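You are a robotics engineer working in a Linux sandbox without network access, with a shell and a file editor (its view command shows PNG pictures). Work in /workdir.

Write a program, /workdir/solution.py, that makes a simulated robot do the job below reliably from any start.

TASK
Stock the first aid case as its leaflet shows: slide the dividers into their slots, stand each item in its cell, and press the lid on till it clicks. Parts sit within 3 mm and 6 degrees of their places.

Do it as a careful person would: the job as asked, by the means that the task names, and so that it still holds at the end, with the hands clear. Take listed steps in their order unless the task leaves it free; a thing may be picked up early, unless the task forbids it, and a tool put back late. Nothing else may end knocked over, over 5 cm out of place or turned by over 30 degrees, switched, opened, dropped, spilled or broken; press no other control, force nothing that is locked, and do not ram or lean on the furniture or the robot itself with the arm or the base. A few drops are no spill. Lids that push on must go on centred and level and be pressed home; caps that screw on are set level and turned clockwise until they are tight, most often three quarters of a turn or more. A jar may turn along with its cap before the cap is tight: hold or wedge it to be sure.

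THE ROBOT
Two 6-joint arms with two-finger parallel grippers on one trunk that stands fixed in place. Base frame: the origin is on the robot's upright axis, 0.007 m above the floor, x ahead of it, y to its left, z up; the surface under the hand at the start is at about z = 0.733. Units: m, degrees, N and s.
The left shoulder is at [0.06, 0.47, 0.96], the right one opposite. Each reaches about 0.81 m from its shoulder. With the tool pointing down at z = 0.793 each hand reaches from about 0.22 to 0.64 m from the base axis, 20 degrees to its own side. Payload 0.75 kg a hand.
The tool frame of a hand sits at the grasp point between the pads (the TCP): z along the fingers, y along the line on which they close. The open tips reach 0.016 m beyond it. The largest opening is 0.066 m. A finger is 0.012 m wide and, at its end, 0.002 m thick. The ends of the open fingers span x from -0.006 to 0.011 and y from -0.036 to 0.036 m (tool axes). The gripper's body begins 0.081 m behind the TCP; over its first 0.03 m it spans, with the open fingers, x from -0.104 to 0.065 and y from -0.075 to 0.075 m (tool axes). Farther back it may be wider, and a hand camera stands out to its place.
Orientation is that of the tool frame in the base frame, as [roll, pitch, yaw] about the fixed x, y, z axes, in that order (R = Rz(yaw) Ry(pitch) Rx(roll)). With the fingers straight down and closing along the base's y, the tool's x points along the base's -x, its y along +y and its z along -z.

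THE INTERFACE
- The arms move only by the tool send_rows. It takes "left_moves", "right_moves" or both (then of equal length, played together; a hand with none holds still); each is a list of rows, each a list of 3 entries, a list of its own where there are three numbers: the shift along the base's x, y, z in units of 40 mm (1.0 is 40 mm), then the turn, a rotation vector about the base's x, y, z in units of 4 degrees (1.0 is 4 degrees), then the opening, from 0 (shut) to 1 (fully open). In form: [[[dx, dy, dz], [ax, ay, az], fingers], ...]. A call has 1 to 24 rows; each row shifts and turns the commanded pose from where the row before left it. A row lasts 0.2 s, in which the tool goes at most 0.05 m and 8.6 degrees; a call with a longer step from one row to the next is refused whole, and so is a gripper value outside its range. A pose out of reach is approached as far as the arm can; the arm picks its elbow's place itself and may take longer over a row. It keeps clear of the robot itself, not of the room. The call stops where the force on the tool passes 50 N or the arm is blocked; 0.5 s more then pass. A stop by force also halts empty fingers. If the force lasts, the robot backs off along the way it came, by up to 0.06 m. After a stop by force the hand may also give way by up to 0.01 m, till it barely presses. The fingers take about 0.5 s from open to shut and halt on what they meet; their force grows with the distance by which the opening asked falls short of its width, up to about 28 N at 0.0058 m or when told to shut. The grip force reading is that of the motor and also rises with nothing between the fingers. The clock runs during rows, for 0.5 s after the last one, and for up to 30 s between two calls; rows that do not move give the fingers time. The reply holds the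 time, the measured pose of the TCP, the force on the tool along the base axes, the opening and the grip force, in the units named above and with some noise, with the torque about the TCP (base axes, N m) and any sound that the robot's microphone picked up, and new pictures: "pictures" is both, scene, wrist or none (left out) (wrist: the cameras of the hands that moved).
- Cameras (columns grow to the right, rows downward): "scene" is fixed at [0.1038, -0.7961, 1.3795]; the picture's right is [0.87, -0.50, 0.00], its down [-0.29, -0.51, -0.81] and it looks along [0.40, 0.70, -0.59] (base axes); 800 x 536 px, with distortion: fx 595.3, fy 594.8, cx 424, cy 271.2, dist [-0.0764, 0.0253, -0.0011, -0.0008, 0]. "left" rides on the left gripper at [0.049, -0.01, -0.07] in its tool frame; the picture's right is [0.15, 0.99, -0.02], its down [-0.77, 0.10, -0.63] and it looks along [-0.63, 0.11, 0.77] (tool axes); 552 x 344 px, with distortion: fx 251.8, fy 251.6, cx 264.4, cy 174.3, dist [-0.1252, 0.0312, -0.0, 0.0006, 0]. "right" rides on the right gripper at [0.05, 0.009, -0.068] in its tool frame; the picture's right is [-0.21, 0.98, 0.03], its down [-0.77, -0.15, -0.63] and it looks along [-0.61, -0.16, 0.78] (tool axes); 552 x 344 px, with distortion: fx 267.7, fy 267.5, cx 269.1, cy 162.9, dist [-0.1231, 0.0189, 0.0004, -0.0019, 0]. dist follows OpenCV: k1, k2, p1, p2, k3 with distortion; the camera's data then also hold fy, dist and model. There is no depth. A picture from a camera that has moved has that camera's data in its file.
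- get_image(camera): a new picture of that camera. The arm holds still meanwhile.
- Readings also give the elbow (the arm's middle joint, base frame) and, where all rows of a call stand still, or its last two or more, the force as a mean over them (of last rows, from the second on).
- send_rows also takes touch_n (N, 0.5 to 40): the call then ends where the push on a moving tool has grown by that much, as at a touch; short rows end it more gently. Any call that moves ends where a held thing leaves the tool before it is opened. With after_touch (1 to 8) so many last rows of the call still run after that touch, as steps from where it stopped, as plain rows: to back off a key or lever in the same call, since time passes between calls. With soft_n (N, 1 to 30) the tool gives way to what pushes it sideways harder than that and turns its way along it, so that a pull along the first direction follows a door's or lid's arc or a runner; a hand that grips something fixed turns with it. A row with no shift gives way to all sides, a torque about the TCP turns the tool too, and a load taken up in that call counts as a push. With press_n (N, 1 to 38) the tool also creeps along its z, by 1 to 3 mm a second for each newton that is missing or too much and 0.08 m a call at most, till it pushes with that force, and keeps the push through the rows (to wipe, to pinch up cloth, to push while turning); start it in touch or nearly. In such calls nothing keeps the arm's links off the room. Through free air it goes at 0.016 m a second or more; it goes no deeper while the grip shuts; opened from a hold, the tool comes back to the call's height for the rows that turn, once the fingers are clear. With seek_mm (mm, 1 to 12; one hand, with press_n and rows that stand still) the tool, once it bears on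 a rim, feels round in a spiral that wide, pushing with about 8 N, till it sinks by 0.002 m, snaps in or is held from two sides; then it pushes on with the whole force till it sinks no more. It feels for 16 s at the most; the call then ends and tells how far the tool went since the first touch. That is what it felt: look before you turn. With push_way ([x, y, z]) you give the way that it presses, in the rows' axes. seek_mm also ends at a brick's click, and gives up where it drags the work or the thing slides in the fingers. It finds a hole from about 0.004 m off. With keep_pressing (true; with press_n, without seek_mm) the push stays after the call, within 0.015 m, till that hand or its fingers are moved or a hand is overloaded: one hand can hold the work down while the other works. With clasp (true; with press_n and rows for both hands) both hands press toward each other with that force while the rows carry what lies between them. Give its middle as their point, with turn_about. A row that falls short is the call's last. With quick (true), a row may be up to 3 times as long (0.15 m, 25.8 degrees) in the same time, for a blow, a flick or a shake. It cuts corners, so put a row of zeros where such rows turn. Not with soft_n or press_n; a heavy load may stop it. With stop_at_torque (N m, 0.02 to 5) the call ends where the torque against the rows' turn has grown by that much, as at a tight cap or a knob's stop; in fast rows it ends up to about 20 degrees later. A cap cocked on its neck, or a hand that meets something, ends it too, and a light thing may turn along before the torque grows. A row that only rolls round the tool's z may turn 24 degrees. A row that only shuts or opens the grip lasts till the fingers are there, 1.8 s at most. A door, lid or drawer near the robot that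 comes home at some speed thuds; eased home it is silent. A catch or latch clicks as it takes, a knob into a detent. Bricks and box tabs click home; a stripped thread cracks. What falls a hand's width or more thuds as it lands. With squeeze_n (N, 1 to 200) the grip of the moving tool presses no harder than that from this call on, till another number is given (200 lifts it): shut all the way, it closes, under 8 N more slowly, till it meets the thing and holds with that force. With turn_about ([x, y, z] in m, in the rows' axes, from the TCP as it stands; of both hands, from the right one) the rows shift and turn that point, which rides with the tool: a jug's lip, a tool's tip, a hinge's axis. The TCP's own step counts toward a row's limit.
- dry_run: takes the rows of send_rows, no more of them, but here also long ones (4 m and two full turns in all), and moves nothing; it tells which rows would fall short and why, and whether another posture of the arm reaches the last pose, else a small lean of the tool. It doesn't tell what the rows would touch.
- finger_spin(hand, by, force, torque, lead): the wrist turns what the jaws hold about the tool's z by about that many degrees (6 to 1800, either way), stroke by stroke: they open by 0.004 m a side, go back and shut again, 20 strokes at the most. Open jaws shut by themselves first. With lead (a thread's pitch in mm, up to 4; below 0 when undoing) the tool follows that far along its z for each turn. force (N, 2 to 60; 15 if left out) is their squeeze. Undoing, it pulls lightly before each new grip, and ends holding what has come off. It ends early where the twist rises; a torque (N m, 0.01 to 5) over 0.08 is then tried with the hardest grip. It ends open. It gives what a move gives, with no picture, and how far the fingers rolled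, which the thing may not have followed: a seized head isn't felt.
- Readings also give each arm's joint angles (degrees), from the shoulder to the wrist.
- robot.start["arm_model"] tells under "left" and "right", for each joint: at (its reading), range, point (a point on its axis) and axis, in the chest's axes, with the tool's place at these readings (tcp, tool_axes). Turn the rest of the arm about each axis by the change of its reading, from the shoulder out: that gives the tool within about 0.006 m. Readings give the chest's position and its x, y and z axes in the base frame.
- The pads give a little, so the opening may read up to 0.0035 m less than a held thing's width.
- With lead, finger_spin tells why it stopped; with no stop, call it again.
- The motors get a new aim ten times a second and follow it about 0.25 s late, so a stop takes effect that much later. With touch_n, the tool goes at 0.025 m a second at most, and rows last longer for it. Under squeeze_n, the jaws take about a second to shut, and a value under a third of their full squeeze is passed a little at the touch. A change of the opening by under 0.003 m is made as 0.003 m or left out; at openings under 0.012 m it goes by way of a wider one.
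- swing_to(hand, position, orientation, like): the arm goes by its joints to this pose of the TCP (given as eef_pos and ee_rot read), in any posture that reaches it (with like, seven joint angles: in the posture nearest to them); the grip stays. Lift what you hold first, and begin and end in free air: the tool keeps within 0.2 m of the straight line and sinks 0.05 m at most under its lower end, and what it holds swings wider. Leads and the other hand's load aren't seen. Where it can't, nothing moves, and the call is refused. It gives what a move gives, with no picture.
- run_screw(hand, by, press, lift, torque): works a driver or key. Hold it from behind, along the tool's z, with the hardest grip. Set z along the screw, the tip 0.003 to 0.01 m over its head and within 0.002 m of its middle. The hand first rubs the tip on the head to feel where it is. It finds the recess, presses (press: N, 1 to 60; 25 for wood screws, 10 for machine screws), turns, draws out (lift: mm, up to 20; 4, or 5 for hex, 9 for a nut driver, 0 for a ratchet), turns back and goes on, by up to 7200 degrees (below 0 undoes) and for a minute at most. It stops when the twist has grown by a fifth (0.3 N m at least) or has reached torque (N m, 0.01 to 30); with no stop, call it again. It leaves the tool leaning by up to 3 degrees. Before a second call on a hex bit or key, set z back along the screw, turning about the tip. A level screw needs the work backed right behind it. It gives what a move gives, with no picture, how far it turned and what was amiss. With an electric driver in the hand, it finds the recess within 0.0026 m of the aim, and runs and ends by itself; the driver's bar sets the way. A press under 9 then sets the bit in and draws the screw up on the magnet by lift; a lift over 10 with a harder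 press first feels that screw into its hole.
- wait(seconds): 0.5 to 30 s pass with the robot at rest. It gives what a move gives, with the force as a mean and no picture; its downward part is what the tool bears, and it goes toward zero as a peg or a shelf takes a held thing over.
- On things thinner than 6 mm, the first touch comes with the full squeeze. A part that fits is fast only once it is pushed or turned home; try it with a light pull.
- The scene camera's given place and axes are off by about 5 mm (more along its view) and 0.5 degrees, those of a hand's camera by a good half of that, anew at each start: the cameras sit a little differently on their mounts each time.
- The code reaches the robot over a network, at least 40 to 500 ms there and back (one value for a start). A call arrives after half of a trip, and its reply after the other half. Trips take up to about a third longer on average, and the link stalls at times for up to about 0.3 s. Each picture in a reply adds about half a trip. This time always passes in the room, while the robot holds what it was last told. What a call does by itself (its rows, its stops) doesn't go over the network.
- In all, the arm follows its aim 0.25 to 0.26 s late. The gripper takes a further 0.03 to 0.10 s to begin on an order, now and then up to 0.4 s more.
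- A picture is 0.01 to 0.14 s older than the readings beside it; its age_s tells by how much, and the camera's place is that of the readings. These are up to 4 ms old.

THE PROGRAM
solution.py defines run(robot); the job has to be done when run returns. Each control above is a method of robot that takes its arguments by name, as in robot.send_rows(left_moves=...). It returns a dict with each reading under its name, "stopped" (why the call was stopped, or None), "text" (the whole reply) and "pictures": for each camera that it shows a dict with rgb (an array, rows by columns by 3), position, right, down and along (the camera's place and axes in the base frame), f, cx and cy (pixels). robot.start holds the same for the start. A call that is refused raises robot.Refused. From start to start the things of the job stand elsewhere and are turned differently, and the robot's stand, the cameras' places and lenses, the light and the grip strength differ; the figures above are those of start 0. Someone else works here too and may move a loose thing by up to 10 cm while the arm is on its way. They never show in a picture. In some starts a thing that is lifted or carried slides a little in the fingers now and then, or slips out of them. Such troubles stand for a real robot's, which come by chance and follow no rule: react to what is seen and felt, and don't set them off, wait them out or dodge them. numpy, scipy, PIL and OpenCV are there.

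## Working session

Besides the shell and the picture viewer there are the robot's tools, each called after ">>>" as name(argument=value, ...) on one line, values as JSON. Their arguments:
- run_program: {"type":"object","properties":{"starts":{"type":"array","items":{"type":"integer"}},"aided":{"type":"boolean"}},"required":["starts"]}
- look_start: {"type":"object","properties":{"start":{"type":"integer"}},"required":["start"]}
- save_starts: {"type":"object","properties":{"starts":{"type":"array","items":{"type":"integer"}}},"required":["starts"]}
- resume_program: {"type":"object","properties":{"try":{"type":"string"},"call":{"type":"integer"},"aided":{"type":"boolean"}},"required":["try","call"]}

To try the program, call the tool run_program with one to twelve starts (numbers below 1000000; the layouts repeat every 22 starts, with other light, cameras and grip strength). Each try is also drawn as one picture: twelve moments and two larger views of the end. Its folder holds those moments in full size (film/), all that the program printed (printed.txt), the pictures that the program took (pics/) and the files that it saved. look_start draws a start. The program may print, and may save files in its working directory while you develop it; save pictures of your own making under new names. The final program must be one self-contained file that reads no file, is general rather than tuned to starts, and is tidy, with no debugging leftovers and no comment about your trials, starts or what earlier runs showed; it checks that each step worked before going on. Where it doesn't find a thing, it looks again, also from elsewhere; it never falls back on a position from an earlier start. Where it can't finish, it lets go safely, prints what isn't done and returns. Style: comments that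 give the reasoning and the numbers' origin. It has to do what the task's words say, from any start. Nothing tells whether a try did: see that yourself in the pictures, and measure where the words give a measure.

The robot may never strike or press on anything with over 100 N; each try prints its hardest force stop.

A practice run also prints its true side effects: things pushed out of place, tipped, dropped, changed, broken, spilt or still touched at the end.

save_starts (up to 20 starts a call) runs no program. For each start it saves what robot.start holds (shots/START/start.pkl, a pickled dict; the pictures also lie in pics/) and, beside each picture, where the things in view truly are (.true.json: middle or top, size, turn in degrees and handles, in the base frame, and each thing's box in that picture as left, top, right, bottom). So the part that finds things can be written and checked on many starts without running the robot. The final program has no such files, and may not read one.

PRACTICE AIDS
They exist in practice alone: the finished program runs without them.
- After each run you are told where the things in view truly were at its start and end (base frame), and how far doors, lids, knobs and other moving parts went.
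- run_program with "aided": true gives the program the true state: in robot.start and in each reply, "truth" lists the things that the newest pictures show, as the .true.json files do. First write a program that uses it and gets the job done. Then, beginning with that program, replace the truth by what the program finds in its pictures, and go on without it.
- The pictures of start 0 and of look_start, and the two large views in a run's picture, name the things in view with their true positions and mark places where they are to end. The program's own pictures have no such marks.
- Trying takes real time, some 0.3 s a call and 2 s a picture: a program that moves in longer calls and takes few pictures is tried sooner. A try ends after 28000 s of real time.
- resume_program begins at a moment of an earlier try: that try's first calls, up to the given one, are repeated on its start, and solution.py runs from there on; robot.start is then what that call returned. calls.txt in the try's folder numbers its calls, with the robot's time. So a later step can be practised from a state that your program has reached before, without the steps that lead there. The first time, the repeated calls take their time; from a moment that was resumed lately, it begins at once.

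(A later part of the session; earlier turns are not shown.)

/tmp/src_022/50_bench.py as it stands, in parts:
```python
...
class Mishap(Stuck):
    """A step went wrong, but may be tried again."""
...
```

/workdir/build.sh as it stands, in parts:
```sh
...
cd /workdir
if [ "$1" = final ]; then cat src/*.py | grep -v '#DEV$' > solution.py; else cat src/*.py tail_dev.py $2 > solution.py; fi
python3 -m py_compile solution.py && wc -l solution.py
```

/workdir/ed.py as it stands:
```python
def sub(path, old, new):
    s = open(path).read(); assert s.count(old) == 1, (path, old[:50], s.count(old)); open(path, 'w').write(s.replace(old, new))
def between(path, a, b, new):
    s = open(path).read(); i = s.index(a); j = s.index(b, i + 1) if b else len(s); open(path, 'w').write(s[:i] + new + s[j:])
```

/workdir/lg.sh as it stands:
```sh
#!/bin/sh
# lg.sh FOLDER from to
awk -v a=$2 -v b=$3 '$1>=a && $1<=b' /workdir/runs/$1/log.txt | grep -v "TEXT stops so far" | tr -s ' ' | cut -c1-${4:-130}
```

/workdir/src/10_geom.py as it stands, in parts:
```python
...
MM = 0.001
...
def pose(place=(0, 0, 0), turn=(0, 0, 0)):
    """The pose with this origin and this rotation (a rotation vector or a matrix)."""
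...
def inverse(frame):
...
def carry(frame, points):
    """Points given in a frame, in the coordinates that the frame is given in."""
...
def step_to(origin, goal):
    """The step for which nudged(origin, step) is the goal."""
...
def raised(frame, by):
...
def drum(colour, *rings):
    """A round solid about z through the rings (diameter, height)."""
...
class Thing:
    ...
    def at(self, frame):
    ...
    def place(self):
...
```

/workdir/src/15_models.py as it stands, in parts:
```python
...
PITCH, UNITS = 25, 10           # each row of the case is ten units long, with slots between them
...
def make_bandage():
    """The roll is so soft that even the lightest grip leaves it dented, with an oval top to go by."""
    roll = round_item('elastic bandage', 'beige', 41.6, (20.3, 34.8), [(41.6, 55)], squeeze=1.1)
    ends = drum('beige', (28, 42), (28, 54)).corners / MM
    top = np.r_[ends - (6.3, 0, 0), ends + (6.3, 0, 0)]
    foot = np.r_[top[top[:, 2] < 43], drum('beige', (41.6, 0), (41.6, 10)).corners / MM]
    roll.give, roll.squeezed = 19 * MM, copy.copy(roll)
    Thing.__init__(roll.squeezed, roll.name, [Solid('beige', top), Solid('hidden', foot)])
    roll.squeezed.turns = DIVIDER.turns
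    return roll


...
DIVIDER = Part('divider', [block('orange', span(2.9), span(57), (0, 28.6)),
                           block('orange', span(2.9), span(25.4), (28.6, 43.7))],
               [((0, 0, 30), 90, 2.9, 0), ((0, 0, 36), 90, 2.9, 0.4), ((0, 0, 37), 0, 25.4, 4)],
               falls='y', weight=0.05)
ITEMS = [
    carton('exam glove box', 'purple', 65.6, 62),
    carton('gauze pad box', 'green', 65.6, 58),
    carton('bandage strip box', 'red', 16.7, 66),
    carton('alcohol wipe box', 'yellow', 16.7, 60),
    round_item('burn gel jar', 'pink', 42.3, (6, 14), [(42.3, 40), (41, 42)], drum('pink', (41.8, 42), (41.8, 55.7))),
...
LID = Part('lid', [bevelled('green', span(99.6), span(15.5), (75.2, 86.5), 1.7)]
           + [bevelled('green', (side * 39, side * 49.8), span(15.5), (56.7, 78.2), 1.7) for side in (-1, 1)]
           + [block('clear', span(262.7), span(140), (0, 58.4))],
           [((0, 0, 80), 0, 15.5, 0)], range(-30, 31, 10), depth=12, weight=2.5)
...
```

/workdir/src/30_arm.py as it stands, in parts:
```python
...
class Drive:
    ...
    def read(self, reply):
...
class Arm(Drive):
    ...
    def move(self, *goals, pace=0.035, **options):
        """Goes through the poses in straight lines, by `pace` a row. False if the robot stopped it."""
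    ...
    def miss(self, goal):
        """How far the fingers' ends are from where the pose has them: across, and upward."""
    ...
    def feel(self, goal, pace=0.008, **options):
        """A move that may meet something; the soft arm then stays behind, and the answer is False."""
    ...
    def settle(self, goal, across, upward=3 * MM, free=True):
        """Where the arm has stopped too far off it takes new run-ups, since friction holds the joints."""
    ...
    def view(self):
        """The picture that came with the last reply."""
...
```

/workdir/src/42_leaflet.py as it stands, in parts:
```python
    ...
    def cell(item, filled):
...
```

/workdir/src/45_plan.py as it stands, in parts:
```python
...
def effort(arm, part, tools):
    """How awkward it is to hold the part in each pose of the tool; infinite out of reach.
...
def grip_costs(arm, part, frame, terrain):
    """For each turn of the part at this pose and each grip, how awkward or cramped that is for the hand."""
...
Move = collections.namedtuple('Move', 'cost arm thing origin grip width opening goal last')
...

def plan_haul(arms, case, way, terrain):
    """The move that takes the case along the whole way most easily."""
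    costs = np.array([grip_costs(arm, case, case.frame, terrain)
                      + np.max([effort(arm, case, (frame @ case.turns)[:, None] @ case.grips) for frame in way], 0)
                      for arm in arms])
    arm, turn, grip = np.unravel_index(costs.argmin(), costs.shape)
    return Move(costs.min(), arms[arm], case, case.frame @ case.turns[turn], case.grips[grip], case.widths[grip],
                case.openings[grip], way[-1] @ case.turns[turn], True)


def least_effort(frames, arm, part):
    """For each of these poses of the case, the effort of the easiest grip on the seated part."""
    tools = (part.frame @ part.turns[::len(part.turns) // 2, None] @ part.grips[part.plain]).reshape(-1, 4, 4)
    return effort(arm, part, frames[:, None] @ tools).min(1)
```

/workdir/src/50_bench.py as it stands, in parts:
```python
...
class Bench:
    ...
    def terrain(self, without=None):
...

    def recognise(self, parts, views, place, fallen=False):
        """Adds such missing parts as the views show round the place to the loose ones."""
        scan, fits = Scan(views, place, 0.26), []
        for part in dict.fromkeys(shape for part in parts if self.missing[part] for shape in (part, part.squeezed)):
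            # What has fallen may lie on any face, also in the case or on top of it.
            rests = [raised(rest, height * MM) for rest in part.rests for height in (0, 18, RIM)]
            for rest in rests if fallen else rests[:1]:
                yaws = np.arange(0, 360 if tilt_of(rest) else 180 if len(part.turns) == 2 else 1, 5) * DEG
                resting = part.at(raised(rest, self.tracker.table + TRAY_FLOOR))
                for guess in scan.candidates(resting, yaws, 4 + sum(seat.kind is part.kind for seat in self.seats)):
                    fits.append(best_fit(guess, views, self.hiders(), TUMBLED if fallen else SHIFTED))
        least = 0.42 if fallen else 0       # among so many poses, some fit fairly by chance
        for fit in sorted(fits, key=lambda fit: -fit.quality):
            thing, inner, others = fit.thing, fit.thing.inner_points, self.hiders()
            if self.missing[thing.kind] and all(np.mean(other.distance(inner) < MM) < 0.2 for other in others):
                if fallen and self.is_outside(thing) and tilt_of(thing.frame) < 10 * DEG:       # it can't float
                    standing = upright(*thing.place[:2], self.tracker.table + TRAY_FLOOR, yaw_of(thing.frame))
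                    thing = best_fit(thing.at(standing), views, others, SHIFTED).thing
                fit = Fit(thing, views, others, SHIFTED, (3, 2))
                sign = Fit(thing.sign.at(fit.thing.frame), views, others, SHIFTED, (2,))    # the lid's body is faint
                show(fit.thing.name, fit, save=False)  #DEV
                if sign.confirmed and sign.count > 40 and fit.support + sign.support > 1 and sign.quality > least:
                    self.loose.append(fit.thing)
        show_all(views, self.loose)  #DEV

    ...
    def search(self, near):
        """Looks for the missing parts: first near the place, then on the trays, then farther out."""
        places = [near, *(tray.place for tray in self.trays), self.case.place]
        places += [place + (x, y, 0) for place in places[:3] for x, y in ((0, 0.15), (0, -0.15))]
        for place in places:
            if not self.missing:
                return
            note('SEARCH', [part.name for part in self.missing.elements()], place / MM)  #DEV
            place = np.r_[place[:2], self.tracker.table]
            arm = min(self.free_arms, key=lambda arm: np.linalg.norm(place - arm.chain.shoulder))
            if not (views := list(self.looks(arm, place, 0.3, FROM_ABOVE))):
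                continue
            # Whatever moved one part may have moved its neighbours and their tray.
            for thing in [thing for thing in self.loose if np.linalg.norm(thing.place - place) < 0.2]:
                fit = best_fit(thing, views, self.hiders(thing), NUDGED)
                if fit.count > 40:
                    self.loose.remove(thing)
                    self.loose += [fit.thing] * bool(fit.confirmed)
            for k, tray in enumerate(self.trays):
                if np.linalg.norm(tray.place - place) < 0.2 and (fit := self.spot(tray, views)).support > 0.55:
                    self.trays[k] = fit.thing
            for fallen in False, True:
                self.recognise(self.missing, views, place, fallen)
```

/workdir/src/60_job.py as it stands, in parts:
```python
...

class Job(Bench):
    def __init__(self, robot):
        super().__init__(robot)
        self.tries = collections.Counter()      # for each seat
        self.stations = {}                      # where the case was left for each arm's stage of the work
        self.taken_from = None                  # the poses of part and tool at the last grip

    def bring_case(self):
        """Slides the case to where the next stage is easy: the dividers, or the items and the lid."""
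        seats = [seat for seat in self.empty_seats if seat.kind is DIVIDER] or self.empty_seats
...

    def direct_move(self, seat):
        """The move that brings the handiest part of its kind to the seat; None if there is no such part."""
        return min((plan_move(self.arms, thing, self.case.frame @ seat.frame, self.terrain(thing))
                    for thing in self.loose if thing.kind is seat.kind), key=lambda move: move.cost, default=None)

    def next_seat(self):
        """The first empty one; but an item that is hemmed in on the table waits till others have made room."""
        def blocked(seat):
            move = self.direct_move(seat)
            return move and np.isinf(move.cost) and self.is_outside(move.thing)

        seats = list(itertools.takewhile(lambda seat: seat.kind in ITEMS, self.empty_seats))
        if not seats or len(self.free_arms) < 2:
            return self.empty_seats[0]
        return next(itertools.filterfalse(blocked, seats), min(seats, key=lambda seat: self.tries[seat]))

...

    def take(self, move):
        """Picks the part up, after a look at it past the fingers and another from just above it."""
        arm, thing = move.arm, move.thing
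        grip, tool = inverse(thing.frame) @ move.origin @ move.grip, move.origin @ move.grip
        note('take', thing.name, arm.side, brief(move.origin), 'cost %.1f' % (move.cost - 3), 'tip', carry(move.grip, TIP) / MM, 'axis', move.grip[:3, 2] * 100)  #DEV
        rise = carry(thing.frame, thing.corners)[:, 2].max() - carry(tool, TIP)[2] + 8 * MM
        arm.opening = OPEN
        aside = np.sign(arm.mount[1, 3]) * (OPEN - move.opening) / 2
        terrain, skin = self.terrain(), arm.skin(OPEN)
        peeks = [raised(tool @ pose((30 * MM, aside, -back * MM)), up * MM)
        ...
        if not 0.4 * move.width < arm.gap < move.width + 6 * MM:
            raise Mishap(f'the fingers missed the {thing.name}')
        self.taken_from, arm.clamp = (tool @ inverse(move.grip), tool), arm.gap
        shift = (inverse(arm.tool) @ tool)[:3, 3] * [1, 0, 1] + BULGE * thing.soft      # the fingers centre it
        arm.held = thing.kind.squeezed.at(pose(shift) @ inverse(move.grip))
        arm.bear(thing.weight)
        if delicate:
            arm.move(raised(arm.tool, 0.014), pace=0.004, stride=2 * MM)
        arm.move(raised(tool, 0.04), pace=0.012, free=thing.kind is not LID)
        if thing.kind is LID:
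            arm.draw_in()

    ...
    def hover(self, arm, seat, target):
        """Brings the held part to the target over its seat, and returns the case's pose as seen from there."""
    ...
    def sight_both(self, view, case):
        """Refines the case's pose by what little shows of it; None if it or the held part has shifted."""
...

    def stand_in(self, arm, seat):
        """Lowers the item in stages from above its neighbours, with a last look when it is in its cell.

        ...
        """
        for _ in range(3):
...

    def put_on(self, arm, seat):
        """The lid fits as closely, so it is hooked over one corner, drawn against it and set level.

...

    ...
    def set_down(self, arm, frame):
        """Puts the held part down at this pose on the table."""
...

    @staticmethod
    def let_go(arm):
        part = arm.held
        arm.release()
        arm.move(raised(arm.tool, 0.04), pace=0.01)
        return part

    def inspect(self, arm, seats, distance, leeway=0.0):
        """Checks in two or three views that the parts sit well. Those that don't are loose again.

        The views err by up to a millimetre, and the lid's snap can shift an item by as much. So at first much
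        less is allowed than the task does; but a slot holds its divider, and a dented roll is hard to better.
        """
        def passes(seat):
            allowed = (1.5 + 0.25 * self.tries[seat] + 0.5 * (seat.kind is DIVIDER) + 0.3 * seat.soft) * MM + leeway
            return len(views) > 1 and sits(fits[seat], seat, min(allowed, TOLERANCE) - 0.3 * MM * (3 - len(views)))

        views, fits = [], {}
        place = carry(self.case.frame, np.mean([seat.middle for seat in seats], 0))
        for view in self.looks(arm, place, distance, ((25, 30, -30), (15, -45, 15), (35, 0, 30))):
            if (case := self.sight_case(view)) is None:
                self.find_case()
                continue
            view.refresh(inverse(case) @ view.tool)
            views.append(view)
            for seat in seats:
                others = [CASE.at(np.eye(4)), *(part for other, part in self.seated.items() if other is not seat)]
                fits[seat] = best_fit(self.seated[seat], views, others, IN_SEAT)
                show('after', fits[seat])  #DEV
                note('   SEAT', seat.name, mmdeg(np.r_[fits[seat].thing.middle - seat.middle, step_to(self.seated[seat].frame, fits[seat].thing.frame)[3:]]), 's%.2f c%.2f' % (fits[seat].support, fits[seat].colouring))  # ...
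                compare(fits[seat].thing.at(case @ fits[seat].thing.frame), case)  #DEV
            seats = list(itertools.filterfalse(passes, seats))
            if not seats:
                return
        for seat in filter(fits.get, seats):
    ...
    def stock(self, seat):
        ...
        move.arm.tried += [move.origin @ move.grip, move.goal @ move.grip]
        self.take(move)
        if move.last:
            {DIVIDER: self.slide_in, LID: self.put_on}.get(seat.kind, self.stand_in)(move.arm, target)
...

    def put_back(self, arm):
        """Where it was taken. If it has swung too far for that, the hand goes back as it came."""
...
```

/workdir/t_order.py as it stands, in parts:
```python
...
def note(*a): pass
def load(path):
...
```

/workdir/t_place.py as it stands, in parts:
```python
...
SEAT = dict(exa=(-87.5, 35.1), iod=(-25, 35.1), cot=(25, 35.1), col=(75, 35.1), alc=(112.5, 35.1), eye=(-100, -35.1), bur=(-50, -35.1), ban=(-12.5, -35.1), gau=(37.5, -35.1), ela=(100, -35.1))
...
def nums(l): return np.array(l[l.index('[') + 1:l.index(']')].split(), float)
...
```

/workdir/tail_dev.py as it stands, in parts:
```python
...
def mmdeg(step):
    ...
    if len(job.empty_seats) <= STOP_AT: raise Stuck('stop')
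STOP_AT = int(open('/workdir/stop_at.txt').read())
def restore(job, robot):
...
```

```bash
cd /workdir && cp -r src src_v2 && cat > e1.py <<'EOF'
from ed import *
M, P, B, J = 'src/15_models.py', 'src/45_plan.py', 'src/50_bench.py', 'src/60_job.py'
sub(M, """    ends = drum('beige', (28, 42), (28, 54)).corners / MM
    top = np.r_[ends - (6.3, 0, 0), ends + (6.3, 0, 0)]""", """    ends = drum('beige', (30, 42), (30, 54)).corners / MM
    top = np.r_[ends - (5.3, 0, 0), ends + (5.3, 0, 0)]""")
between(P, 'def plan_haul(', 'def least_effort(', '''def easiest(costs, arms, thing, goal):
    """The move to this very pose that has the least of the costs (for each arm, turn and grip)."""
    arm, turn, grip = np.unravel_index(np.argmin(costs), np.shape(costs))
    return Move(np.min(costs), arms[arm], thing, thing.frame @ thing.turns[turn], thing.grips[grip],
                thing.widths[grip], thing.openings[grip], goal @ thing.turns[turn], True)


def plan_haul(arms, case, way, terrain):
    """The move that takes the case along the whole way most easily."""
    return easiest([grip_costs(arm, case, case.frame, terrain)
                    + np.max([effort(arm, case, (frame @ case.turns)[:, None] @ case.grips) for frame in way], 0)
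                    for arm in arms], arms, case, way[-1])


def plan_shift(arms, thing, goal, terrain):
    """The easiest move that turns the thing no more than it must."""
    return easiest([sum(grip_costs(arm, thing, end, terrain) for end in (thing.frame, goal)) for arm in arms],
                   arms, thing, goal)


''')
sub(B, "def recognise(self, parts, views, place, fallen=False):\n        \"\"\"Adds such missing parts as the views show round the place to the loose ones.\"\"\"",
 "def recognise(self, parts, views, place, fallen=False, least=0.0):\n        \"\"\"Adds such missing parts as the views show round the place, in this quality, to the loose ones.\"\"\"")
sub(B, "        least = 0.42 if fallen else 0       # among so many poses, some fit fairly by chance\n", "")
sub(B, """            for fallen in False, True:
                self.recognise(self.missing, views, place, fallen)""", """            # A box on its side fits fairly as one that stands; but among many poses some fit fairly by chance.
            for fallen, least in (False, 0.62), (True, 0.42), (False, 0):
                self.recognise(self.missing, views, place, fallen, least)""")
sub(J, '''class Job(Bench):
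''', '''def is_near(thing, goal):
    """Whether this is an item that stands in the goal's cell, turned as it is to be."""
    return thing.kind in ITEMS and np.abs(carry(goal - thing.frame, thing.corners)).max() < 12 * MM


class Job(Bench):
''')
between(J, '    def direct_move(self, seat):', '    def next_seat(', '''    def direct_move(self, seat):
        """The move that brings the handiest part of its kind to the seat; None if there is no such part."""
        def plan(thing):
            goals = self.case.frame @ seat.frame @ seat.turns
            nearest = min(goals, key=lambda goal: np.linalg.norm(goal - thing.frame))
            planner, goal = (plan_shift, nearest) if is_near(thing, nearest) else (plan_move, goals[0])
            return planner(self.arms, thing, goal, self.terrain(thing))

        return min((plan(thing) for thing in self.loose if thing.kind is seat.kind),
                   key=lambda move: move.cost, default=None)

''')
sub(J, '''    def take(self, move):
        """Picks the part up, after''', '''    def take(self, move, lift=0.04):
        """Picks the part up, after''')
sub(J, "arm.move(raised(tool, 0.04), pace=0.012, free=thing.kind is not LID)", "arm.move(raised(tool, lift), pace=0.3 * lift, free=thing.kind is not LID)")
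between(J, '    def stand_in(self, arm, seat):', '    def put_on(', '''    @staticmethod
    def lower(arm, frame):
        """Whether the held item gets right to the floor; a bottle that falls by only 2 mm rocks out of place."""
        down = raised(frame @ inverse(arm.held.frame), -2 * MM)
        arm.move(raised(down, 9 * MM), down, pace=0.006, free=False)
        note('      lower', mmdeg(step_to(down, arm.tool)))  #DEV
        arm.settle(down, 0.9 * MM, 3 * MM, free=False)
        return arm.miss(down)[1] < 9 * MM

    def stand_in(self, arm, seat):
        """Lowers the item in stages from above its neighbours, with a last look when it is in its cell.

        A thin box swings in the fingers at a touch, so in an end cell it keeps off the divider's tab.
        """
        outward = 3 * np.sign(seat[0, 3]) * (abs(seat[0, 3]) > (UNITS / 2 - 0.75) * PITCH * MM)
        for _ in range(3):
            case = self.hover(arm, seat, raised(seat, 80 * MM))
            high, over, past, inside = (case @ pose(np.multiply(step, MM)) @ seat @ inverse(arm.held.frame)
                                        for step in ((outward, 0, 76), (outward, 0, 54), (0, 0, 35), (0, 0, 15)))
            arm.move(high, pace=0.012)
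            if arm.feel(over):
                arm.settle(over, 1.4 * MM, 4 * MM)
                if arm.feel(past) and arm.feel(inside, pictures='wrist'):
                    if (case := self.sight_both(arm.view(), case)) is not None and self.lower(arm, case @ seat):
                        return
            arm.move(past, raised(high, 14 * MM), pace=0.012, free=False)
        raise Mishap(f'the {arm.held.name} does not go into its cell')

    def shift(self, move):
        """Betters an item's place without lifting it out of its cell, so that it can neither catch nor fall."""
        self.take(move, lift=9 * MM)
        self.lower(move.arm, self.taken_from[0] @ inverse(move.origin) @ move.goal)

''')
between(J, '''        self.take(move)
        if move.last:''', '    def put_back(', '''        if is_near(move.thing.at(move.origin), move.goal):
            self.shift(move)
        else:
            self.take(move)
            if not move.last:
                self.set_down(move.arm, move.goal)
                return
            {DIVIDER: self.slide_in, LID: self.put_on}.get(seat.kind, self.stand_in)(move.arm, target)
        self.seated[seat] = self.let_go(move.arm).at(target)
        move.arm.tried = []
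        if seat.kind is not LID:
            self.inspect(move.arm, [seat], 0.2)

''')
EOF
python3 e1.py && ./build.sh dev
```

```text
2260 solution.py
```

```bash
cd /workdir && cat > e2.py <<'EOF'
from ed import *
J = 'src/60_job.py'
sub(J, "arm.move(past, raised(high, 14 * MM), pace=0.012, free=False)", "arm.move(raised(past, 55 * MM), pace=0.012, free=False)")
sub(J, "        def passes(seat):\n", "        def passes(seat):\n            if seat.kind in ITEMS and self.tries[seat] <= FORCE * (1 + seat.soft) and not leeway: return False  #DEV\n")
sub('tail_dev.py', "STOP_AT = ", "FORCE = int(open('/workdir/force.txt').read())\nSTOP_AT = ")
EOF
python3 e2.py && echo 1 > force.txt && cat stop_at.txt && ./build.sh dev && cat t_place.py t_lidshift.py
```

```text
-1
2262 solution.py
"""t_place.py RUNS: for each placement of an item, the true offset (frame refined by the dividers) and what vision said -> place.pkl"""
import sys, glob, pickle, re, numpy as np
from scipy.spatial.transform import Rotation as Ro
DIV = np.array([(x, 35.1) for x in (-50, 0, 50, 100)] + [(x, -35.1) for x in (-75, -25, 0, 75)])
SEAT = dict(exa=(-87.5, 35.1), iod=(-25, 35.1), cot=(25, 35.1), col=(75, 35.1), alc=(112.5, 35.1), eye=(-100, -35.1), bur=(-50, -35.1), ban=(-12.5, -35.1), gau=(37.5, -35.1), ela=(100, -35.1))
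def frame(T):
    c = [t for t in T if t['name'] == 'first aid case']
    if not c: return None
    c = c[0]; D = np.array([t['centre'][:2] for t in T if 'divider' in t['name']]) @ [1000, 1000j]; C = np.array(c['centre'][:2]) @ [1000, 1000j]
    g = np.linspace(-.5, .5, 7); best = None
    for h in (0, 180):
        x, y, a = (v.ravel() for v in np.meshgrid(g, g, g)); o = C + x + 1j * y; r = np.exp(1j * np.radians(c['yaw'] + h + a))
        e = np.abs(((D - o[:, None]) / r[:, None])[..., None] - DIV @ [1, 1j]).min(2)
        w = np.exp(-np.minimum(e ** 2, 4).sum(1) / 2 / .45 ** 2)
        if best is None or w.sum() > best[0]: best = w.sum(), w @ o / w.sum(), w @ r / w.sum()
    return best[1], best[2] / abs(best[2])
def nums(l): return np.array(l[l.index('[') + 1:l.index(']')].split(), float)
if __name__ == '__main__':
  out = []
  for pat in sys.argv[1:]:
    for d in sorted(glob.glob(f'/workdir/runs/{pat}*')):
        try: L = open(d + '/log.txt').read().split('\n'); start, R = pickle.load(open(d + '/replies.pkl', 'rb'))
        except Exception: continue
        cur = None
        for l in L:
            w = l.split()
            if len(w) < 3: continue
            if w[1] == 'take': cur = dict(run=d.split('/')[-1], name=w[2][:3], side='left' if ' left ' in l else 'right', take=int(w[0]), seen=[], misses=[]) if w[2][:3] in SEAT else None
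            elif cur and w[1] in ('feel', 'settle'): cur['misses'].append((int(w[0]), nums(l)))
            elif cur and w[1] == 'weight': cur['release'] = int(w[0])
            elif cur and w[1] == 'gap': cur['gap'] = float(w[2]); cur['grip'] = int(w[0])
            elif w[1] == 'CHECKPOINT': cur = None
            elif cur and w[1] == 'SEAT':
                cur['seen'].append(nums(l)[:3])
                if len(cur['seen']) == 1:
                    def at(k):
                        T = R[k - 1][2].get('truth') or []; t = [t for t in T if t['name'][:3] == cur['name']]
                        return np.array(t[0]['centre']) * 1000 if t else None
                    F = frame(R[int(w[0]) - 1][2].get('truth') or [])
                    if F is None or at(int(w[0])) is None: continue
                    loc = lambda p: np.nan if p is None else (p[:2] @ [1, 1j] - F[0]) / F[1] - np.dot(SEAT[cur['name']], [1, 1j])
                    r = R[cur['release'] - 1][2]; M = Ro.from_euler('xyz', r[cur['side'] + '_ee_rot'], degrees=True).as_matrix()
                    cur.update(true=loc(at(int(w[0]))), before=loc(at(cur['release'])), yaxis=M[:2, 1] @ [1, 1j] / F[1], lean=np.degrees(np.arctan2(-M[2, 0], -M[2, 2])), miss=cur['misses'][-1][1][:2] @ [1, 1j] / F[1])
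                    out.append(cur)
  pickle.dump(out, open('/workdir/place.pkl', 'wb')); print(len(out))
"""t_lidshift.py RUNS: true shifts of items within the case during the lid's step, and the worst end offsets"""
import sys, glob, pickle, re, numpy as np
from t_place import frame, SEAT
def local(T):
    F = frame(T)
    return F and (F, {t['name'][:3]: (np.array(t['centre'][:2]) @ [1000, 1000j] - F[0]) / F[1] - np.dot(SEAT[t['name'][:3]], [1, 1j]) for t in T if t['name'][:3] in SEAT})
c = lambda z: '(%.1f,%.1f)' % (z.real, z.imag)
for pat in (a for a in sys.argv[1:] if a != '-v'):
  for d in sorted(glob.glob(f'/workdir/runs/{pat}*')):
    try: log = open(d + '/log.txt').read(); start, R = pickle.load(open(d + '/replies.pkl', 'rb'))
    except Exception: continue
    if not (m := re.search(r'(\d+) take lid', log)): continue
    S = [(k, L) for k, (n, a, r) in enumerate(R, 1) if k >= int(m[1]) - 3 and r.get('truth') and (L := local(r['truth'])) and len(L[1]) > 5]
    if not S: continue
    (F0, A), (F1, B) = S[0][1], S[-1][1]
    if '-v' in sys.argv:
        for k, (F, P) in S: print(k, c((F[0] - F0[0]) / F0[1]), ' '.join(n + c(P[n]) for n in P))
    D = {n: B[n] - A[n] for n in B if n in A}; w = max(D, key=lambda n: abs(D[n])); e = max(B, key=lambda n: abs(B[n]))
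    print(d.split('/')[-1], 'case %.1f' % abs(F1[0] - F0[0]), 'mean', c(np.mean(list(D.values()))), 'most', w, c(D[w]), 'end', e, '%.1f' % abs(B[e]), 'fails', log.count('LID FAILED'))
```

>>> run_program(starts=[207,209,179,180], aided=true)

```text
start 207: the program ran to its end; ended at 1600 s after 637 calls; force stops 0; side effects: none; picture: runs/051_start207/film.png
truly, at the start (base frame, m): first aid case middle [0.557, -0.07, 0.765], turned -104.0 degrees; case divider middle [0.405, -0.236, 0.772], turned 75.0 degrees; case divider middle [0.348, -0.321, 0.772], turned 70.0 degrees; case divider middle [0.341, -0.349, 0.772], turned 68.0 degrees; case divider middle [0.303, -0.414, 0.772], turned 61.0 degrees; case divider middle [0.456, -0.293, 0.772], turned 72.0 degrees; case divider middle [0.402, -0.336, 0.772], turned 44.0 degrees; case divider middle [0.404, -0.379, 0.772], turned 59.0 degrees; case divider middle [0.38, -0.429, 0.772], turned 43.0 degrees; eye wash bottle middle [0.458, 0.302, 0.784], turned 55.0 degrees; burn gel jar middle [0.445, 0.247, 0.778], turned -148.0 degrees; bandage strip box middle [0.505, 0.123, 0.783], turned 70.0 degrees; gauze pad box middle [0.606, 0.223, 0.779], turned 157.0 degrees; elastic bandage middle [0.405, 0.17, 0.777]; exam glove box middle [0.599, 0.307, 0.781], turned 82.0 degrees; iodine bottle middle [0.485, 0.172, 0.785], turned -43.0 degrees
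truly, at the end (base frame, m): first aid case middle [0.424, 0.013, 0.765], turned -14.0 degrees; case divider middle [0.433, 0.048, 0.775], turned 166.0 degrees; case divider middle [0.416, -0.02, 0.775], turned 166.0 degrees; case divider middle [0.489, -0.038, 0.775], turned 166.0 degrees; case divider middle [0.343, -0.002, 0.775], turned 166.0 degrees; case divider middle [0.384, 0.06, 0.775], turned 166.0 degrees; case divider middle [0.392, -0.014, 0.774], turned 166.0 degrees; case divider middle [0.53, 0.024, 0.774], turned 166.0 degrees; case divider middle [0.482, 0.036, 0.775], turned 166.0 degrees; eye wash bottle middle [0.318, 0.003, 0.787], turned 114.0 degrees; burn gel jar middle [0.367, -0.008, 0.78], turned -160.0 degrees; bandage strip box middle [0.405, -0.018, 0.785], turned 166.0 degrees; gauze pad box middle [0.453, -0.03, 0.781], turned 166.0 degrees; elastic bandage middle [0.513, -0.045, 0.779]; exam glove box middle [0.347, 0.068, 0.783], turned 166.0 degrees; iodine bottle middle [0.408, 0.053, 0.787], turned 5.0 degrees
The case is stocked and its lid has clicked home.
calls 637 cpu 120

start 209: the program ran to its end; ended at 1614 s after 626 calls; force stops 0; side effects: none; picture: runs/051_start209/film.png
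truly, at the start (base frame, m): first aid case middle [0.499, 0.023, 0.761], turned -94.0 degrees; case divider middle [0.305, -0.15, 0.768], turned 66.0 degrees; case divider middle [0.304, -0.202, 0.768], turned 86.0 degrees; case divider middle [0.268, -0.311, 0.768], turned 98.0 degrees; case divider middle [0.271, -0.351, 0.768], turned 81.0 degrees; case divider middle [0.353, -0.183, 0.768], turned 89.0 degrees; case divider middle [0.34, -0.251, 0.768], turned 97.0 degrees; case divider middle [0.349, -0.299, 0.768], turned 81.0 degrees; case divider middle [0.339, -0.345, 0.768], turned 89.0 degrees; eye wash bottle middle [0.492, 0.35, 0.781], turned -111.0 degrees; burn gel jar middle [0.421, 0.432, 0.775], turned -96.0 degrees; bandage strip box middle [0.543, 0.236, 0.78], turned 75.0 degrees; gauze pad box middle [0.554, 0.318, 0.776], turned 169.0 degrees; elastic bandage middle [0.393, 0.263, 0.774]; exam glove box middle [0.559, 0.394, 0.778], turned -88.0 degrees; iodine bottle middle [0.481, 0.411, 0.782], turned -114.0 degrees
truly, at the end (base frame, m): first aid case middle [0.35, 0.037, 0.761], turned 80.0 degrees; case divider middle [0.316, 0.043, 0.77], turned -100.0 degrees; case divider middle [0.325, 0.092, 0.77], turned -100.0 degrees; case divider middle [0.333, 0.142, 0.77], turned 80.0 degrees; case divider middle [0.372, -0.042, 0.77], turned -100.0 degrees; case divider middle [0.308, -0.007, 0.77], turned -100.0 degrees; case divider middle [0.38, 0.007, 0.77], turned -100.0 degrees; case divider middle [0.398, 0.105, 0.77], turned -100.0 degrees; case divider middle [0.385, 0.032, 0.77], turned -100.0 degrees; eye wash bottle middle [0.369, -0.067, 0.782], turned -147.0 degrees; burn gel jar middle [0.377, -0.017, 0.776],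 turned -149.0 degrees; bandage strip box middle [0.383, 0.02, 0.781], turned 81.0 degrees; gauze pad box middle [0.392, 0.069, 0.777], turned 81.0 degrees; elastic bandage middle [0.404, 0.13, 0.775]; exam glove box middle [0.302, -0.043, 0.779], turned -99.0 degrees; iodine bottle middle [0.31, 0.018, 0.783], turned -152.0 degrees
The case is stocked and its lid has clicked home.
calls 626 cpu 121

start 179: the program ran to its end; ended at 1602 s after 641 calls; force stops 0; side effects: none; picture: runs/051_start179/film.png
truly, at the start (base frame, m): first aid case middle [0.529, -0.022, 0.752], turned -96.0 degrees; case divider middle [0.317, -0.186, 0.76], turned -114.0 degrees; case divider middle [0.324, -0.26, 0.76], turned 84.0 degrees; case divider middle [0.288, -0.316, 0.76], turned 72.0 degrees; case divider middle [0.288, -0.412, 0.76], turned 90.0 degrees; case divider middle [0.385, -0.241, 0.76], turned 64.0 degrees; case divider middle [0.362, -0.296, 0.76], turned 86.0 degrees; case divider middle [0.356, -0.323, 0.76], turned 82.0 degrees; case divider middle [0.349, -0.429, 0.76], turned 84.0 degrees; eye wash bottle middle [0.484, 0.331, 0.772], turned 137.0 degrees; burn gel jar middle [0.498, 0.217, 0.766], turned 123.0 degrees; bandage strip box middle [0.452, 0.187, 0.771], turned -98.0 degrees; gauze pad box middle [0.585, 0.349, 0.767], turned -8.0 degrees; elastic bandage middle [0.419, 0.377, 0.765]; exam glove box middle [0.58, 0.273, 0.769], turned -51.0 degrees; iodine bottle middle [0.52, 0.397, 0.773], turned 93.0 degrees
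truly, at the end (base frame, m): first aid case middle [0.364, 0.019, 0.752], turned 77.0 degrees; case divider middle [0.382, -0.061, 0.762], turned 77.0 degrees; case divider middle [0.331, 0.027, 0.762], turned -103.0 degrees; case divider middle [0.352, 0.124, 0.762], turned 78.0 degrees; case divider middle [0.393, -0.013, 0.762], turned -103.0 degrees; case divider middle [0.342, 0.075, 0.762], turned -103.0 degrees; case divider middle [0.399, 0.011, 0.762], turned -103.0 degrees; case divider middle [0.415, 0.084, 0.762], turned -103.0 degrees; case divider middle [0.319, -0.022, 0.762], turned -103.0 degrees; eye wash bottle middle [0.378, -0.086, 0.774], turned -159.0 degrees; burn gel jar middle [0.387, -0.037, 0.768], turned 153.0 degrees; bandage strip box middle [0.396, 0.0, 0.773], turned -102.0 degrees; gauze pad box middle [0.407, 0.049, 0.769], turned -103.0 degrees; elastic bandage middle [0.424, 0.107, 0.763]; exam glove box middle [0.31, -0.06, 0.771], turned -103.0 degrees; iodine bottle middle [0.323, 0.001, 0.775], turned 9.0 degrees
Trying again, as the eye wash bottle is not where it was.
The case is stocked and its lid has clicked home.
calls 641 cpu 184

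start 180: the program ran to its end; ended at 1583 s after 637 calls; force stops 0; side effects: none; picture: runs/051_start180/film.png
truly, at the start (base frame, m): first aid case middle [0.492, 0.048, 0.764], turned -75.0 degrees; case divider middle [0.397, -0.181, 0.772], turned 87.0 degrees; case divider middle [0.369, -0.236, 0.772], turned -96.0 degrees; case divider middle [0.37, -0.272, 0.772], turned 71.0 degrees; case divider middle [0.363, -0.333, 0.772], turned 96.0 degrees; case divider middle [0.457, -0.173, 0.772], turned 80.0 degrees; case divider middle [0.452, -0.217, 0.772], turned 74.0 degrees; case divider middle [0.426, -0.272, 0.772], turned 68.0 degrees; case divider middle [0.417, -0.386, 0.772], turned 76.0 degrees; eye wash bottle middle [0.466, 0.287, 0.784], turned 102.0 degrees; burn gel jar middle [0.35, 0.239, 0.778], turned 106.0 degrees; bandage strip box middle [0.543, 0.254, 0.783], turned 86.0 degrees; gauze pad box middle [0.54, 0.354, 0.779], turned -75.0 degrees; elastic bandage middle [0.438, 0.432, 0.777]; exam glove box middle [0.52, 0.436, 0.781], turned 155.0 degrees; iodine bottle middle [0.469, 0.366, 0.785], turned 89.0 degrees
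truly, at the end (base frame, m): first aid case middle [0.37, 0.05, 0.764], turned -83.0 degrees; case divider middle [0.41, 0.004, 0.774], turned 96.0 degrees; case divider middle [0.344, -0.029, 0.774], turned -83.0 degrees; case divider middle [0.335, 0.046, 0.774], turned -83.0 degrees; case divider middle [0.332, 0.071, 0.774], turned 97.0 degrees; case divider middle [0.404, 0.054, 0.774], turned 97.0 degrees; case divider middle [0.399, 0.104, 0.774], turned 97.0 degrees; case divider middle [0.417, -0.046, 0.774], turned -83.0 degrees; case divider middle [0.327, 0.12, 0.774], turned 97.0 degrees; eye wash bottle middle [0.324, 0.145, 0.786], turned 47.0 degrees; burn gel jar middle [0.329, 0.094, 0.78], turned 83.0 degrees; bandage strip box middle [0.333, 0.058, 0.785], turned 97.0 degrees; gauze pad box middle [0.338, 0.008, 0.781], turned -83.0 degrees; elastic bandage middle [0.348, -0.053, 0.778]; exam glove box middle [0.395, 0.141, 0.783], turned 97.0 degrees; iodine bottle middle [0.402, 0.078, 0.787], turned 35.0 degrees
The case is stocked and its lid has clicked home.
calls 637 cpu 126
```

```bash
cd /workdir && cat > t_adj.py <<'EOF'
"""t_adj.py RUNS: seen and true offsets after each placement and shift"""
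import sys, subprocess, pickle, re, glob, numpy as np, collections
from t_place import nums, SEAT
subprocess.run(['python3', 't_place.py', *sys.argv[1:]])
T = {(p['run'], p['take']): p for p in pickle.load(open('place.pkl', 'rb'))}
first, later = [], []
for pat in sys.argv[1:]:
  for d in sorted(glob.glob(f'runs/{pat}*')):
    run = d.split('/')[-1]; S = collections.defaultdict(dict)
    for l in open(d + '/log.txt'):
        w = l.split()
        if len(w) < 3: continue
        if w[1] == 'take': take, name = int(w[0]), w[2][:3]
        if w[1] == 'CHECKPOINT': name = None
        if w[1] == 'gap': gap = float(w[2])
        if w[1] == 'SEAT' and w[2][:3] == name and name in SEAT: S[name][take] = nums(l), gap
    print(run)
    for n, s in S.items():
        out = ''
        for k, (take, (v, gap)) in enumerate(s.items()):
            t = T.get((run, take)); (later if k else first).append([*v[:2], *([t['true'].real, t['true'].imag] if t else [np.nan] * 2)])
            out += ' | %d g%.0f seen %4.1f %4.1f' % (take, gap, *v[:2]) + (' true %4.1f %4.1f' % (t['true'].real, t['true'].imag) if t else ' ' * 15)
        print('  ', n, out)
for a in first, later: print(len(a), np.sqrt(np.nanmean(np.square(a), 0)).round(2))
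EOF
python3 t_adj.py 051; python3 sm.py 051 | grep -v "UNSEATED"
```

```text
59
051_start179
   exa  | 252 g44 seen  1.3  0.4 true  0.5  0.4 | 335 g44 seen -0.5  0.4 true -1.8  0.3
   ela  | 275 g25 seen  0.1  2.0 true -1.3  0.1 | 301 g44 seen -0.3  0.3 true -1.3 -2.3 | 319 g23 seen  0.3 -0.2 true -1.0 -3.3
   iod  | 349 g38 seen -0.3  0.4 true -1.7  0.3 | 369 g38 seen -0.8  1.0 true -1.9  1.3
   cot  | 381 g41 seen -0.2  0.7                | 402 g41 seen  0.7 -0.3               
   col  | 415 g39 seen -0.7  0.1                | 434 g39 seen  0.3  0.7               
   alc  | 446 g43 seen -1.8 -0.1                | 466 g44 seen  0.0  0.7               
   eye  | 485 g39 seen  1.1 -0.9 true  0.6 -1.4
   bur  | 504 g42 seen -0.3  0.5 true -0.6  0.5 | 523 g42 seen  0.3  1.0 true  0.4  0.7
   ban  | 537 g43 seen  0.3  0.3 true  0.0 -0.1 | 563 g44 seen  0.6  0.6 true  1.0  0.1
   gau  | 578 g44 seen  0.1  0.2 true  0.2  0.0 | 600 g43 seen  0.9  0.6 true  1.2  0.2
051_start180
   ela  | 245 g27 seen  0.3 -0.2 true  0.3 -1.1 | 264 g24 seen -1.3 -0.8 true -0.5  0.4 | 280 g23 seen -0.3  0.1 true -0.4  1.7
   exa  | 297 g43 seen -0.9  0.6 true -1.2  0.5 | 321 g43 seen -0.5  0.1 true -0.2  0.4
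   iod  | 334 g37 seen -0.1  0.9 true -0.2  1.2 | 353 g37 seen  0.4 -0.8 true  0.7  0.1
   cot  | 368 g41 seen -0.1  0.6                | 387 g41 seen  0.2  0.0               
   col  | 399 g39 seen  0.1 -0.7                | 422 g39 seen  1.5  0.1               
   alc  | 436 g43 seen -0.1 -0.1                | 462 g43 seen  0.3 -0.2               
   eye  | 479 g38 seen  0.5  0.1 true  1.3  0.4 | 499 g38 seen  0.2  0.9 true  0.3  0.5
   bur  | 513 g41 seen  0.6  0.4 true  0.7  0.7 | 532 g41 seen  0.6  0.1 true  1.4 -0.3
   ban  | 545 g43 seen -1.7  0.0 true -1.7 -0.3 | 568 g43 seen -0.1 -0.0 true  0.3 -0.5
   gau  | 580 g43 seen -0.6  0.1 true -0.5 -0.4 | 599 g43 seen  0.6 -1.0 true  0.4 -1.5
051_start207
   ela  | 242 g27 seen  0.3  0.2 true -0.1  0.9 | 266 g22 seen -1.1  0.2 true -0.1  0.9 | 281 g22 seen -0.5 -0.1 true  0.1 -0.2
   exa  | 294 g44 seen  0.3 -0.3 true  0.2 -0.7 | 313 g43 seen -0.1 -0.5 true  0.2 -0.7
   iod  | 326 g37 seen  0.3 -1.0 true  0.7 -1.5 | 347 g37 seen -0.1 -0.2 true -0.7 -0.8
   cot  | 359 g42 seen  0.2 -0.5                | 380 g41 seen  1.1  0.1               
   col  | 392 g39 seen -0.7 -0.6                | 412 g39 seen -0.4  0.6               
   alc  | 427 g43 seen -2.3  0.6                | 449 g43 seen  0.5 -0.3               
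   eye  | 462 g38 seen -0.0 -0.2 true -0.0 -0.4 | 481 g38 seen -1.1 -0.0 true -1.0 -0.6
   bur  | 495 g41 seen  1.1 -0.0 true  0.4 -0.3 | 519 g41 seen -0.6  0.6 true -0.8  0.4
   ban  | 533 g43 seen -0.6 -0.3 true  0.0 -0.4 | 555 g43 seen  0.8 -0.1 true  1.0 -0.2
   gau  | 569 g43 seen -0.8  1.1 true -0.7  0.4 | 592 g44 seen -0.0 -0.1 true  0.5 -0.3
051_start209
   ela  | 245 g30 seen -1.4  0.6 true -1.3 -0.4 | 265 g25 seen -0.2 -0.8 true  0.1 -2.2 | 281 g26 seen  0.4 -1.9 true  0.1 -1.8
   exa  | 294 g43 seen  0.0 -0.2 true -1.0 -0.7 | 314 g43 seen -0.0 -0.2 true -0.0 -0.5
   iod  | 328 g37 seen -0.5  0.3 true -0.9  0.9 | 348 g37 seen  0.1  1.5 true -1.0  1.9
   cot  | 360 g41 seen -0.1 -0.2                | 380 g41 seen  0.3  0.1               
   col  | 393 g40 seen -0.2 -0.3                | 415 g39 seen -0.3  0.1               
   alc  | 427 g43 seen  1.0  0.2                | 447 g43 seen -0.0 -0.4               
   eye  | 459 g38 seen  0.1  0.3 true -0.9 -0.4 | 478 g38 seen  0.3 -0.3 true  0.0 -0.3
   bur  | 493 g41 seen  0.2 -0.4 true -0.1 -1.0 | 513 g41 seen  0.8  0.0 true  0.7  0.2
   ban  | 527 g43 seen  0.6 -0.3 true -0.2 -0.7 | 549 g43 seen  0.7  0.4 true  0.7  0.4
   gau  | 564 g43 seen  0.2  0.6 true  0.5 -0.2 | 584 g43 seen  0.9  0.0 true  0.5 -0.2
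40 [0.77 0.57 0.81 0.69]
43 [0.61 0.6  0.82 1.13]
== 051_start179
  28 missing ['divider'] | 
  28 SEARCH ['divider'] [366.7 261.8 932.3] | 
  31 SEARCH ['divider'] [409.5 -325.2 735.6] | 
  299 SEAT elastic bandage [2.7 0.9 -0.3 -0.6 0.1 1.3] s0.62 c0.89 | elastic b l c1.1 L5
  304 shift [-1. -8.8 -11.7 0.2 0.2 2.5] | elastic b l c-2.0 L0
  372 fit before s0.43 c0.87 n151 | iodine bo l c-2.2 L5
  480 fit before s0.10 c0.07 n175 | eye wash  l c1.9 L20
  480 MISHAP the eye wash bottle is not where it was | eye wash  l c1.9 L20
  482 SEARCH ['eye wash bottle'] [457.2 380.5 877.6] | eye wash  l c1.9 L20
  493 fit held s0.37 c0.99 n139 | eye wash  l c2.3 L25
  494 fit held s0.45 c0.99 n143 | eye wash  l c2.3 L25
  549 in hand [0.2 0.2 -4.8 0.3 1.4 0.3 | bandage s l c0.9 L10
  549 SHIFTED | bandage s l c0.9 L10
  641 FINAL eye[0.7,-1.8] ela[-0.9,-3.9,-4.5] iod[-1.6,0.9] | 
== 051_start180
  637 FINAL ela[-0.2,1.4] | 
== 051_start207
  11 surprise 7.2 | 
  224 CASE NOT SEEN | divider r c0.3 L0
  284 fit before s0.48 c0.81 n94 | elastic b l c1.5 L35
  448 surprise 8.4 | alcohol w l c2.9 L30
  449 SEAT alcohol wipe box [-2.3 0.6 0.5 0.3 0.1 0.2] s0.81 c0.94 | alcohol w l c2.9 L30
  462 surprise 8.1 | alcohol w l c0.3 L30
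  637 FINAL | 
== 051_start209
  44 CASE NOT SEEN | 
  292 SEAT elastic bandage [0.5 -2.4 -0.9 1.7 0.5 -2.1] s0.55 c0.97 | elastic b l c-1.9 L0
  626 FINAL ela[0.8,-2.3] | 
```

```bash
cd /workdir && ./lg.sh 051_start179 275 336 150 | grep -v "surprise\|fit case"; ls runs/051_start179/d{29,30,31,32,33}*_{after,before}.jpg | tr '\n' ' ' | sed 's/runs.051_start179.//g'
```

```text
275 fit after (-86.2 35.4 6.2 y-179.9 t0.2) s0.90 c0.68 n257
275 SEAT exam glove box [ 1.3 0.4 0.2 -0.1 -0.1 0.1] s0.90 c0.68
275 truth exam glove box [-86.3 35.8 37. ] tilt 0 yaw 0 mine [-86.2 35.5 37.2] tilt 0.2 yaw 0.1
275 UNSEATED exam glove box
275 CHECKPOINT 11 cpu 124
275 take elastic bandage left (409.6 374.2 750.2 y6.2 t0.2) cost 1.1 tip [ 0. 0. 37.] axis [ -8.7 0. -99.6]
276 fit before (408.9 374.5 750.4 y6.0 t0.3) s0.58 c0.95 n82
276 shift [-0.7 0.4 0.2 0. 0.1 -0.2]
278 fit before (412.3 376.5 745.1 y3.0 t0.7) s0.60 c0.96 n98
278 shift [ 3.4 1.9 -5.3 -0.1 0.5 -3. ]
279 settle [-0.4 0.5 -0.6 0.1 0.2 -0.2]
280 feel [-0.3 0.3 -0.4 0.2 0.1 -0.1]
283 gap 24.8 0.3
287 fit near (362.0 20.0 733.5 y77.7 t0.3) s0.77 c0.98 n326
287 truth elastic bandage [ 97.7 -36.5 106. ] tilt None yaw -78 mine [100.1 -35.8 113.5] tilt 0.1 yaw 0.1
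289 feel [-0.3 0.1 -0. 0.1 0.1 0.1]
290 feel [0. 0.6 0.2 0.2 0. 0. ]
291 feel [ 0.3 0.3 -0.5 0.2 0.1 0.2]
291 fit near (362.7 20.3 733.8 y77.7 t0.4) s0.73 c0.94 n344
291 truth elastic bandage [ 97.5 -35.5 39. ] tilt None yaw -78 mine [100.2 -34.6 47. ] tilt 0.1 yaw 0.2
292 lower [ 0.9 0.9 0.7 0.2 0. -0.1]
293 settle [-0.7 1.4 -0.9 0.2 0.3 0.3]
294 settle [ 1. 0.1 0.5 -0.3 -0.2 -0.1]
295 settle [-0. 1.9 -0.7 0.1 -0.1 -0. ]
296 settle [ 0.1 0.5 0. -0.2 -0. 0.4]
296 weight 0.16
299 fit after (102.6 -34.5 6.2 y-178.7 t0.6) s0.62 c0.89 n79
299 SEAT elastic bandage [ 2.7 0.9 -0.3 -0.6 0.1 1.3] s0.62 c0.89
299 truth elastic bandage [ 98.7 -36.3 29. ] tilt None yaw -78 mine [102.7 -34.2 33.2] tilt 0.6 yaw 1.3
300 fit after (101.9 -35.2 5.1 y179.6 t1.1) s0.56 c0.92 n141
300 SEAT elastic bandage [ 1.5 0.2 -1.4 -0.7 -0.9 -0.4] s0.56 c0.92
300 truth elastic bandage [ 98.7 -36.3 29. ] tilt None yaw -78 mine [101.5 -34.9 32.1] tilt 1.1 yaw -0.4
301 fit after (100.1 -32.0 1.9 y177.7 t2.4) s0.64 c0.95 n211
301 SEAT elastic bandage [ 0.1 2. -4.6 2.4 -0. -2.3] s0.64 c0.95
301 truth elastic bandage [ 98.7 -36.3 29. ] tilt None yaw -78 mine [100.1 -33.1 28.9] tilt 2.4 yaw -2.3
301 UNSEATED elastic bandage
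301 CHECKPOINT 11 cpu 127
301 take elastic bandage left (414.3 110.9 735.3 y-104.5 t2.4) cost -2.0 tip [ 0. 0. 43.] axis [ 0. 0. -100.]
302 fit before (415.7 111.1 735.4 y-103.1 t2.4) s0.61 c0.96 n74
302 shift [ 1.4 0.2 0.1 -0.1 0.1 1.4]
304 fit before (414.8 102.3 723.7 y-100.6 t2.6) s0.64 c0.99 n71
304 shift [ -1. -8.8 -11.7 0.2 0.2 2.5]
305 settle [-0.6 1.6 -1.1 0.2 0.2 -0.1]
306 feel [-0.1 1.1 4.5 0.1 -0. 0.2]
307 settle [ 0.5 -1.2 4.5 -0.3 -0.1 0. ]
308 settle [ 0.9 -0.4 4.4 -0.1 -0.4 0.4]
309 settle [ 0.9 -0.6 4.7 -0.2 -0.1 -0.2]
310 settle [ 1.4 -0.6 4.5 -0.1 -0.5 0.1]
312 gap 44.2 1.1
314 lower [ 0.6 -0.1 -0.5 -0.2 -0.1 -0.1]
314 weight 0.23
317 fit after (99.9 -33.9 4.8 y178.9 t1.7) s0.64 c0.93 n75
317 SEAT elastic bandage [-0.2 0.4 -1.7 1.7 -0.3 -1.1] s0.64 c0.93
317 truth elastic bandage [ 99. -37.7 29. ] tilt None yaw -77 mine [ 99.8 -34.7 31.8] tilt 1.7 yaw -1.1
318 fit after (100.6 -33.9 4.7 y-179.3 t1.9) s0.64 c0.92 n144
318 SEAT elastic bandage [ 0.1 0.5 -1.8 1.5 -1. 0.7] s0.64 c0.92
318 truth elastic bandage [ 99. -37.7 29. ] tilt None yaw -77 mine [100.1 -34.6 31.7] tilt 1.9 yaw 0.7
319 fit after (99.3 -33.6 2.2 y-175.9 t2.8) s0.57 c0.95 n215
319 SEAT elastic bandage [-0.3 0.3 -4.3 2.7 0.7 4.1] s0.57 c0.95
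319 truth elastic bandage [ 99. -37.7 29. ] tilt None yaw -77 mine [ 99.7 -34.8 29.2] tilt 2.8 yaw 4.1
319 UNSEATED elastic bandage
319 CHECKPOINT 11 cpu 128
319 take elastic bandage left (416.0 109.7 735.9 y-98.1 t2.8) cost -2.0 tip [ 0. 0. 43.] axis [ 0. 0. -100.]
320 fit before (418.7 110.4 735.8 y-98.6 t2.8) s0.68 c0.94 n83
320 shift [ 2.6 0.6 -0.1 0.1 -0. -0.6]
322 fit before (419.0 108.8 734.0 y-99.3 t2.9) s0.62 c0.95 n98
322 shift [ 0.3 -1.5 -1.8 -0. 0.1 -0.7]
323 feel [ 0.7 0.1 -0.8 -0.1 -0.1 0.5]
325 gap 23.4 0.9
327 lower [ 0.9 0.4 0.9 -0.2 -0.1 0.1]
328 settle [ 1.4 -0. 0. 0.1 -0.3 0.2]
329 settle [-1. 0.1 0.2 -0. 0.3 -0.2]
330 settle [ 0.3 0. 0.6 0. -0.2 -0.2]
330 weight 0.45
333 fit after (100.3 -33.8 5.7 y-178.6 t0.7) s0.54 c0.96 n82
333 SEAT elastic bandage [ 0.4 1. -0.8 0.7 0.3 1.4] s0.54 c0.96
333 truth elastic bandage [ 99.2 -38.7 29. ] tilt None yaw -77 mine [100.4 -34.1 32.7] tilt 0.7 yaw 1.4
334 fit after (102.0 -34.5 6.1 y-178.8 t2.6) s0.61 c0.92 n139
334 SEAT elastic bandage [ 2.2 -0.6 -0.4 2.5 0.3 1.2] s0.61 c0.92
334 truth elastic bandage [ 99.2 -38.7 29. ] tilt None yaw -77 mine [102.2 -35.7 33.1] tilt 2.6 yaw 1.2
335 fit after (99.9 -33.5 2.4 y-179.8 t3.9) s0.58 c0.95 n216
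335 SEAT elastic bandage [ 0.3 -0.2 -4.2 3.8 0.8 0.2] s0.58 c0.95
335 truth elastic bandage [ 99.2 -38.7 29. ] tilt None yaw -77 mine [100.3 -35.3 29.3] tilt 3.9 yaw 0.2
335 CHECKPOINT 10 cpu 131
335 take exam glove box right (309.1 -56.5 739.0 y77.9 t0.2) cost -2.2 tip [ 0. 0. 50.] axis [ 0. 0. -100.]
d299_196_after.jpg d300_198_after.jpg d300_199_after.jpg d301_201_after.jpg d301_202_after.jpg d302_203_before.jpg d304_204_before.jpg d317_206_after.jpg d318_208_after.jpg d318_209_after.jpg d319_211_after.jpg d319_212_after.jpg d320_213_before.jpg d322_214_before.jpg d333_216_after.jpg d334_218_after.jpg d334_219_after.jpg d335_221_after.jpg d335_222_after.jpg d338_223_before.jpg ls: cannot access 'runs/051_start179/d29*_before.jpg': No such file or directory
ls: cannot access 'runs/051_start179/d31*_before.jpg': No such file or directory
ls: cannot access 'runs/051_start179/d32*_after.jpg': No such file or directory
```

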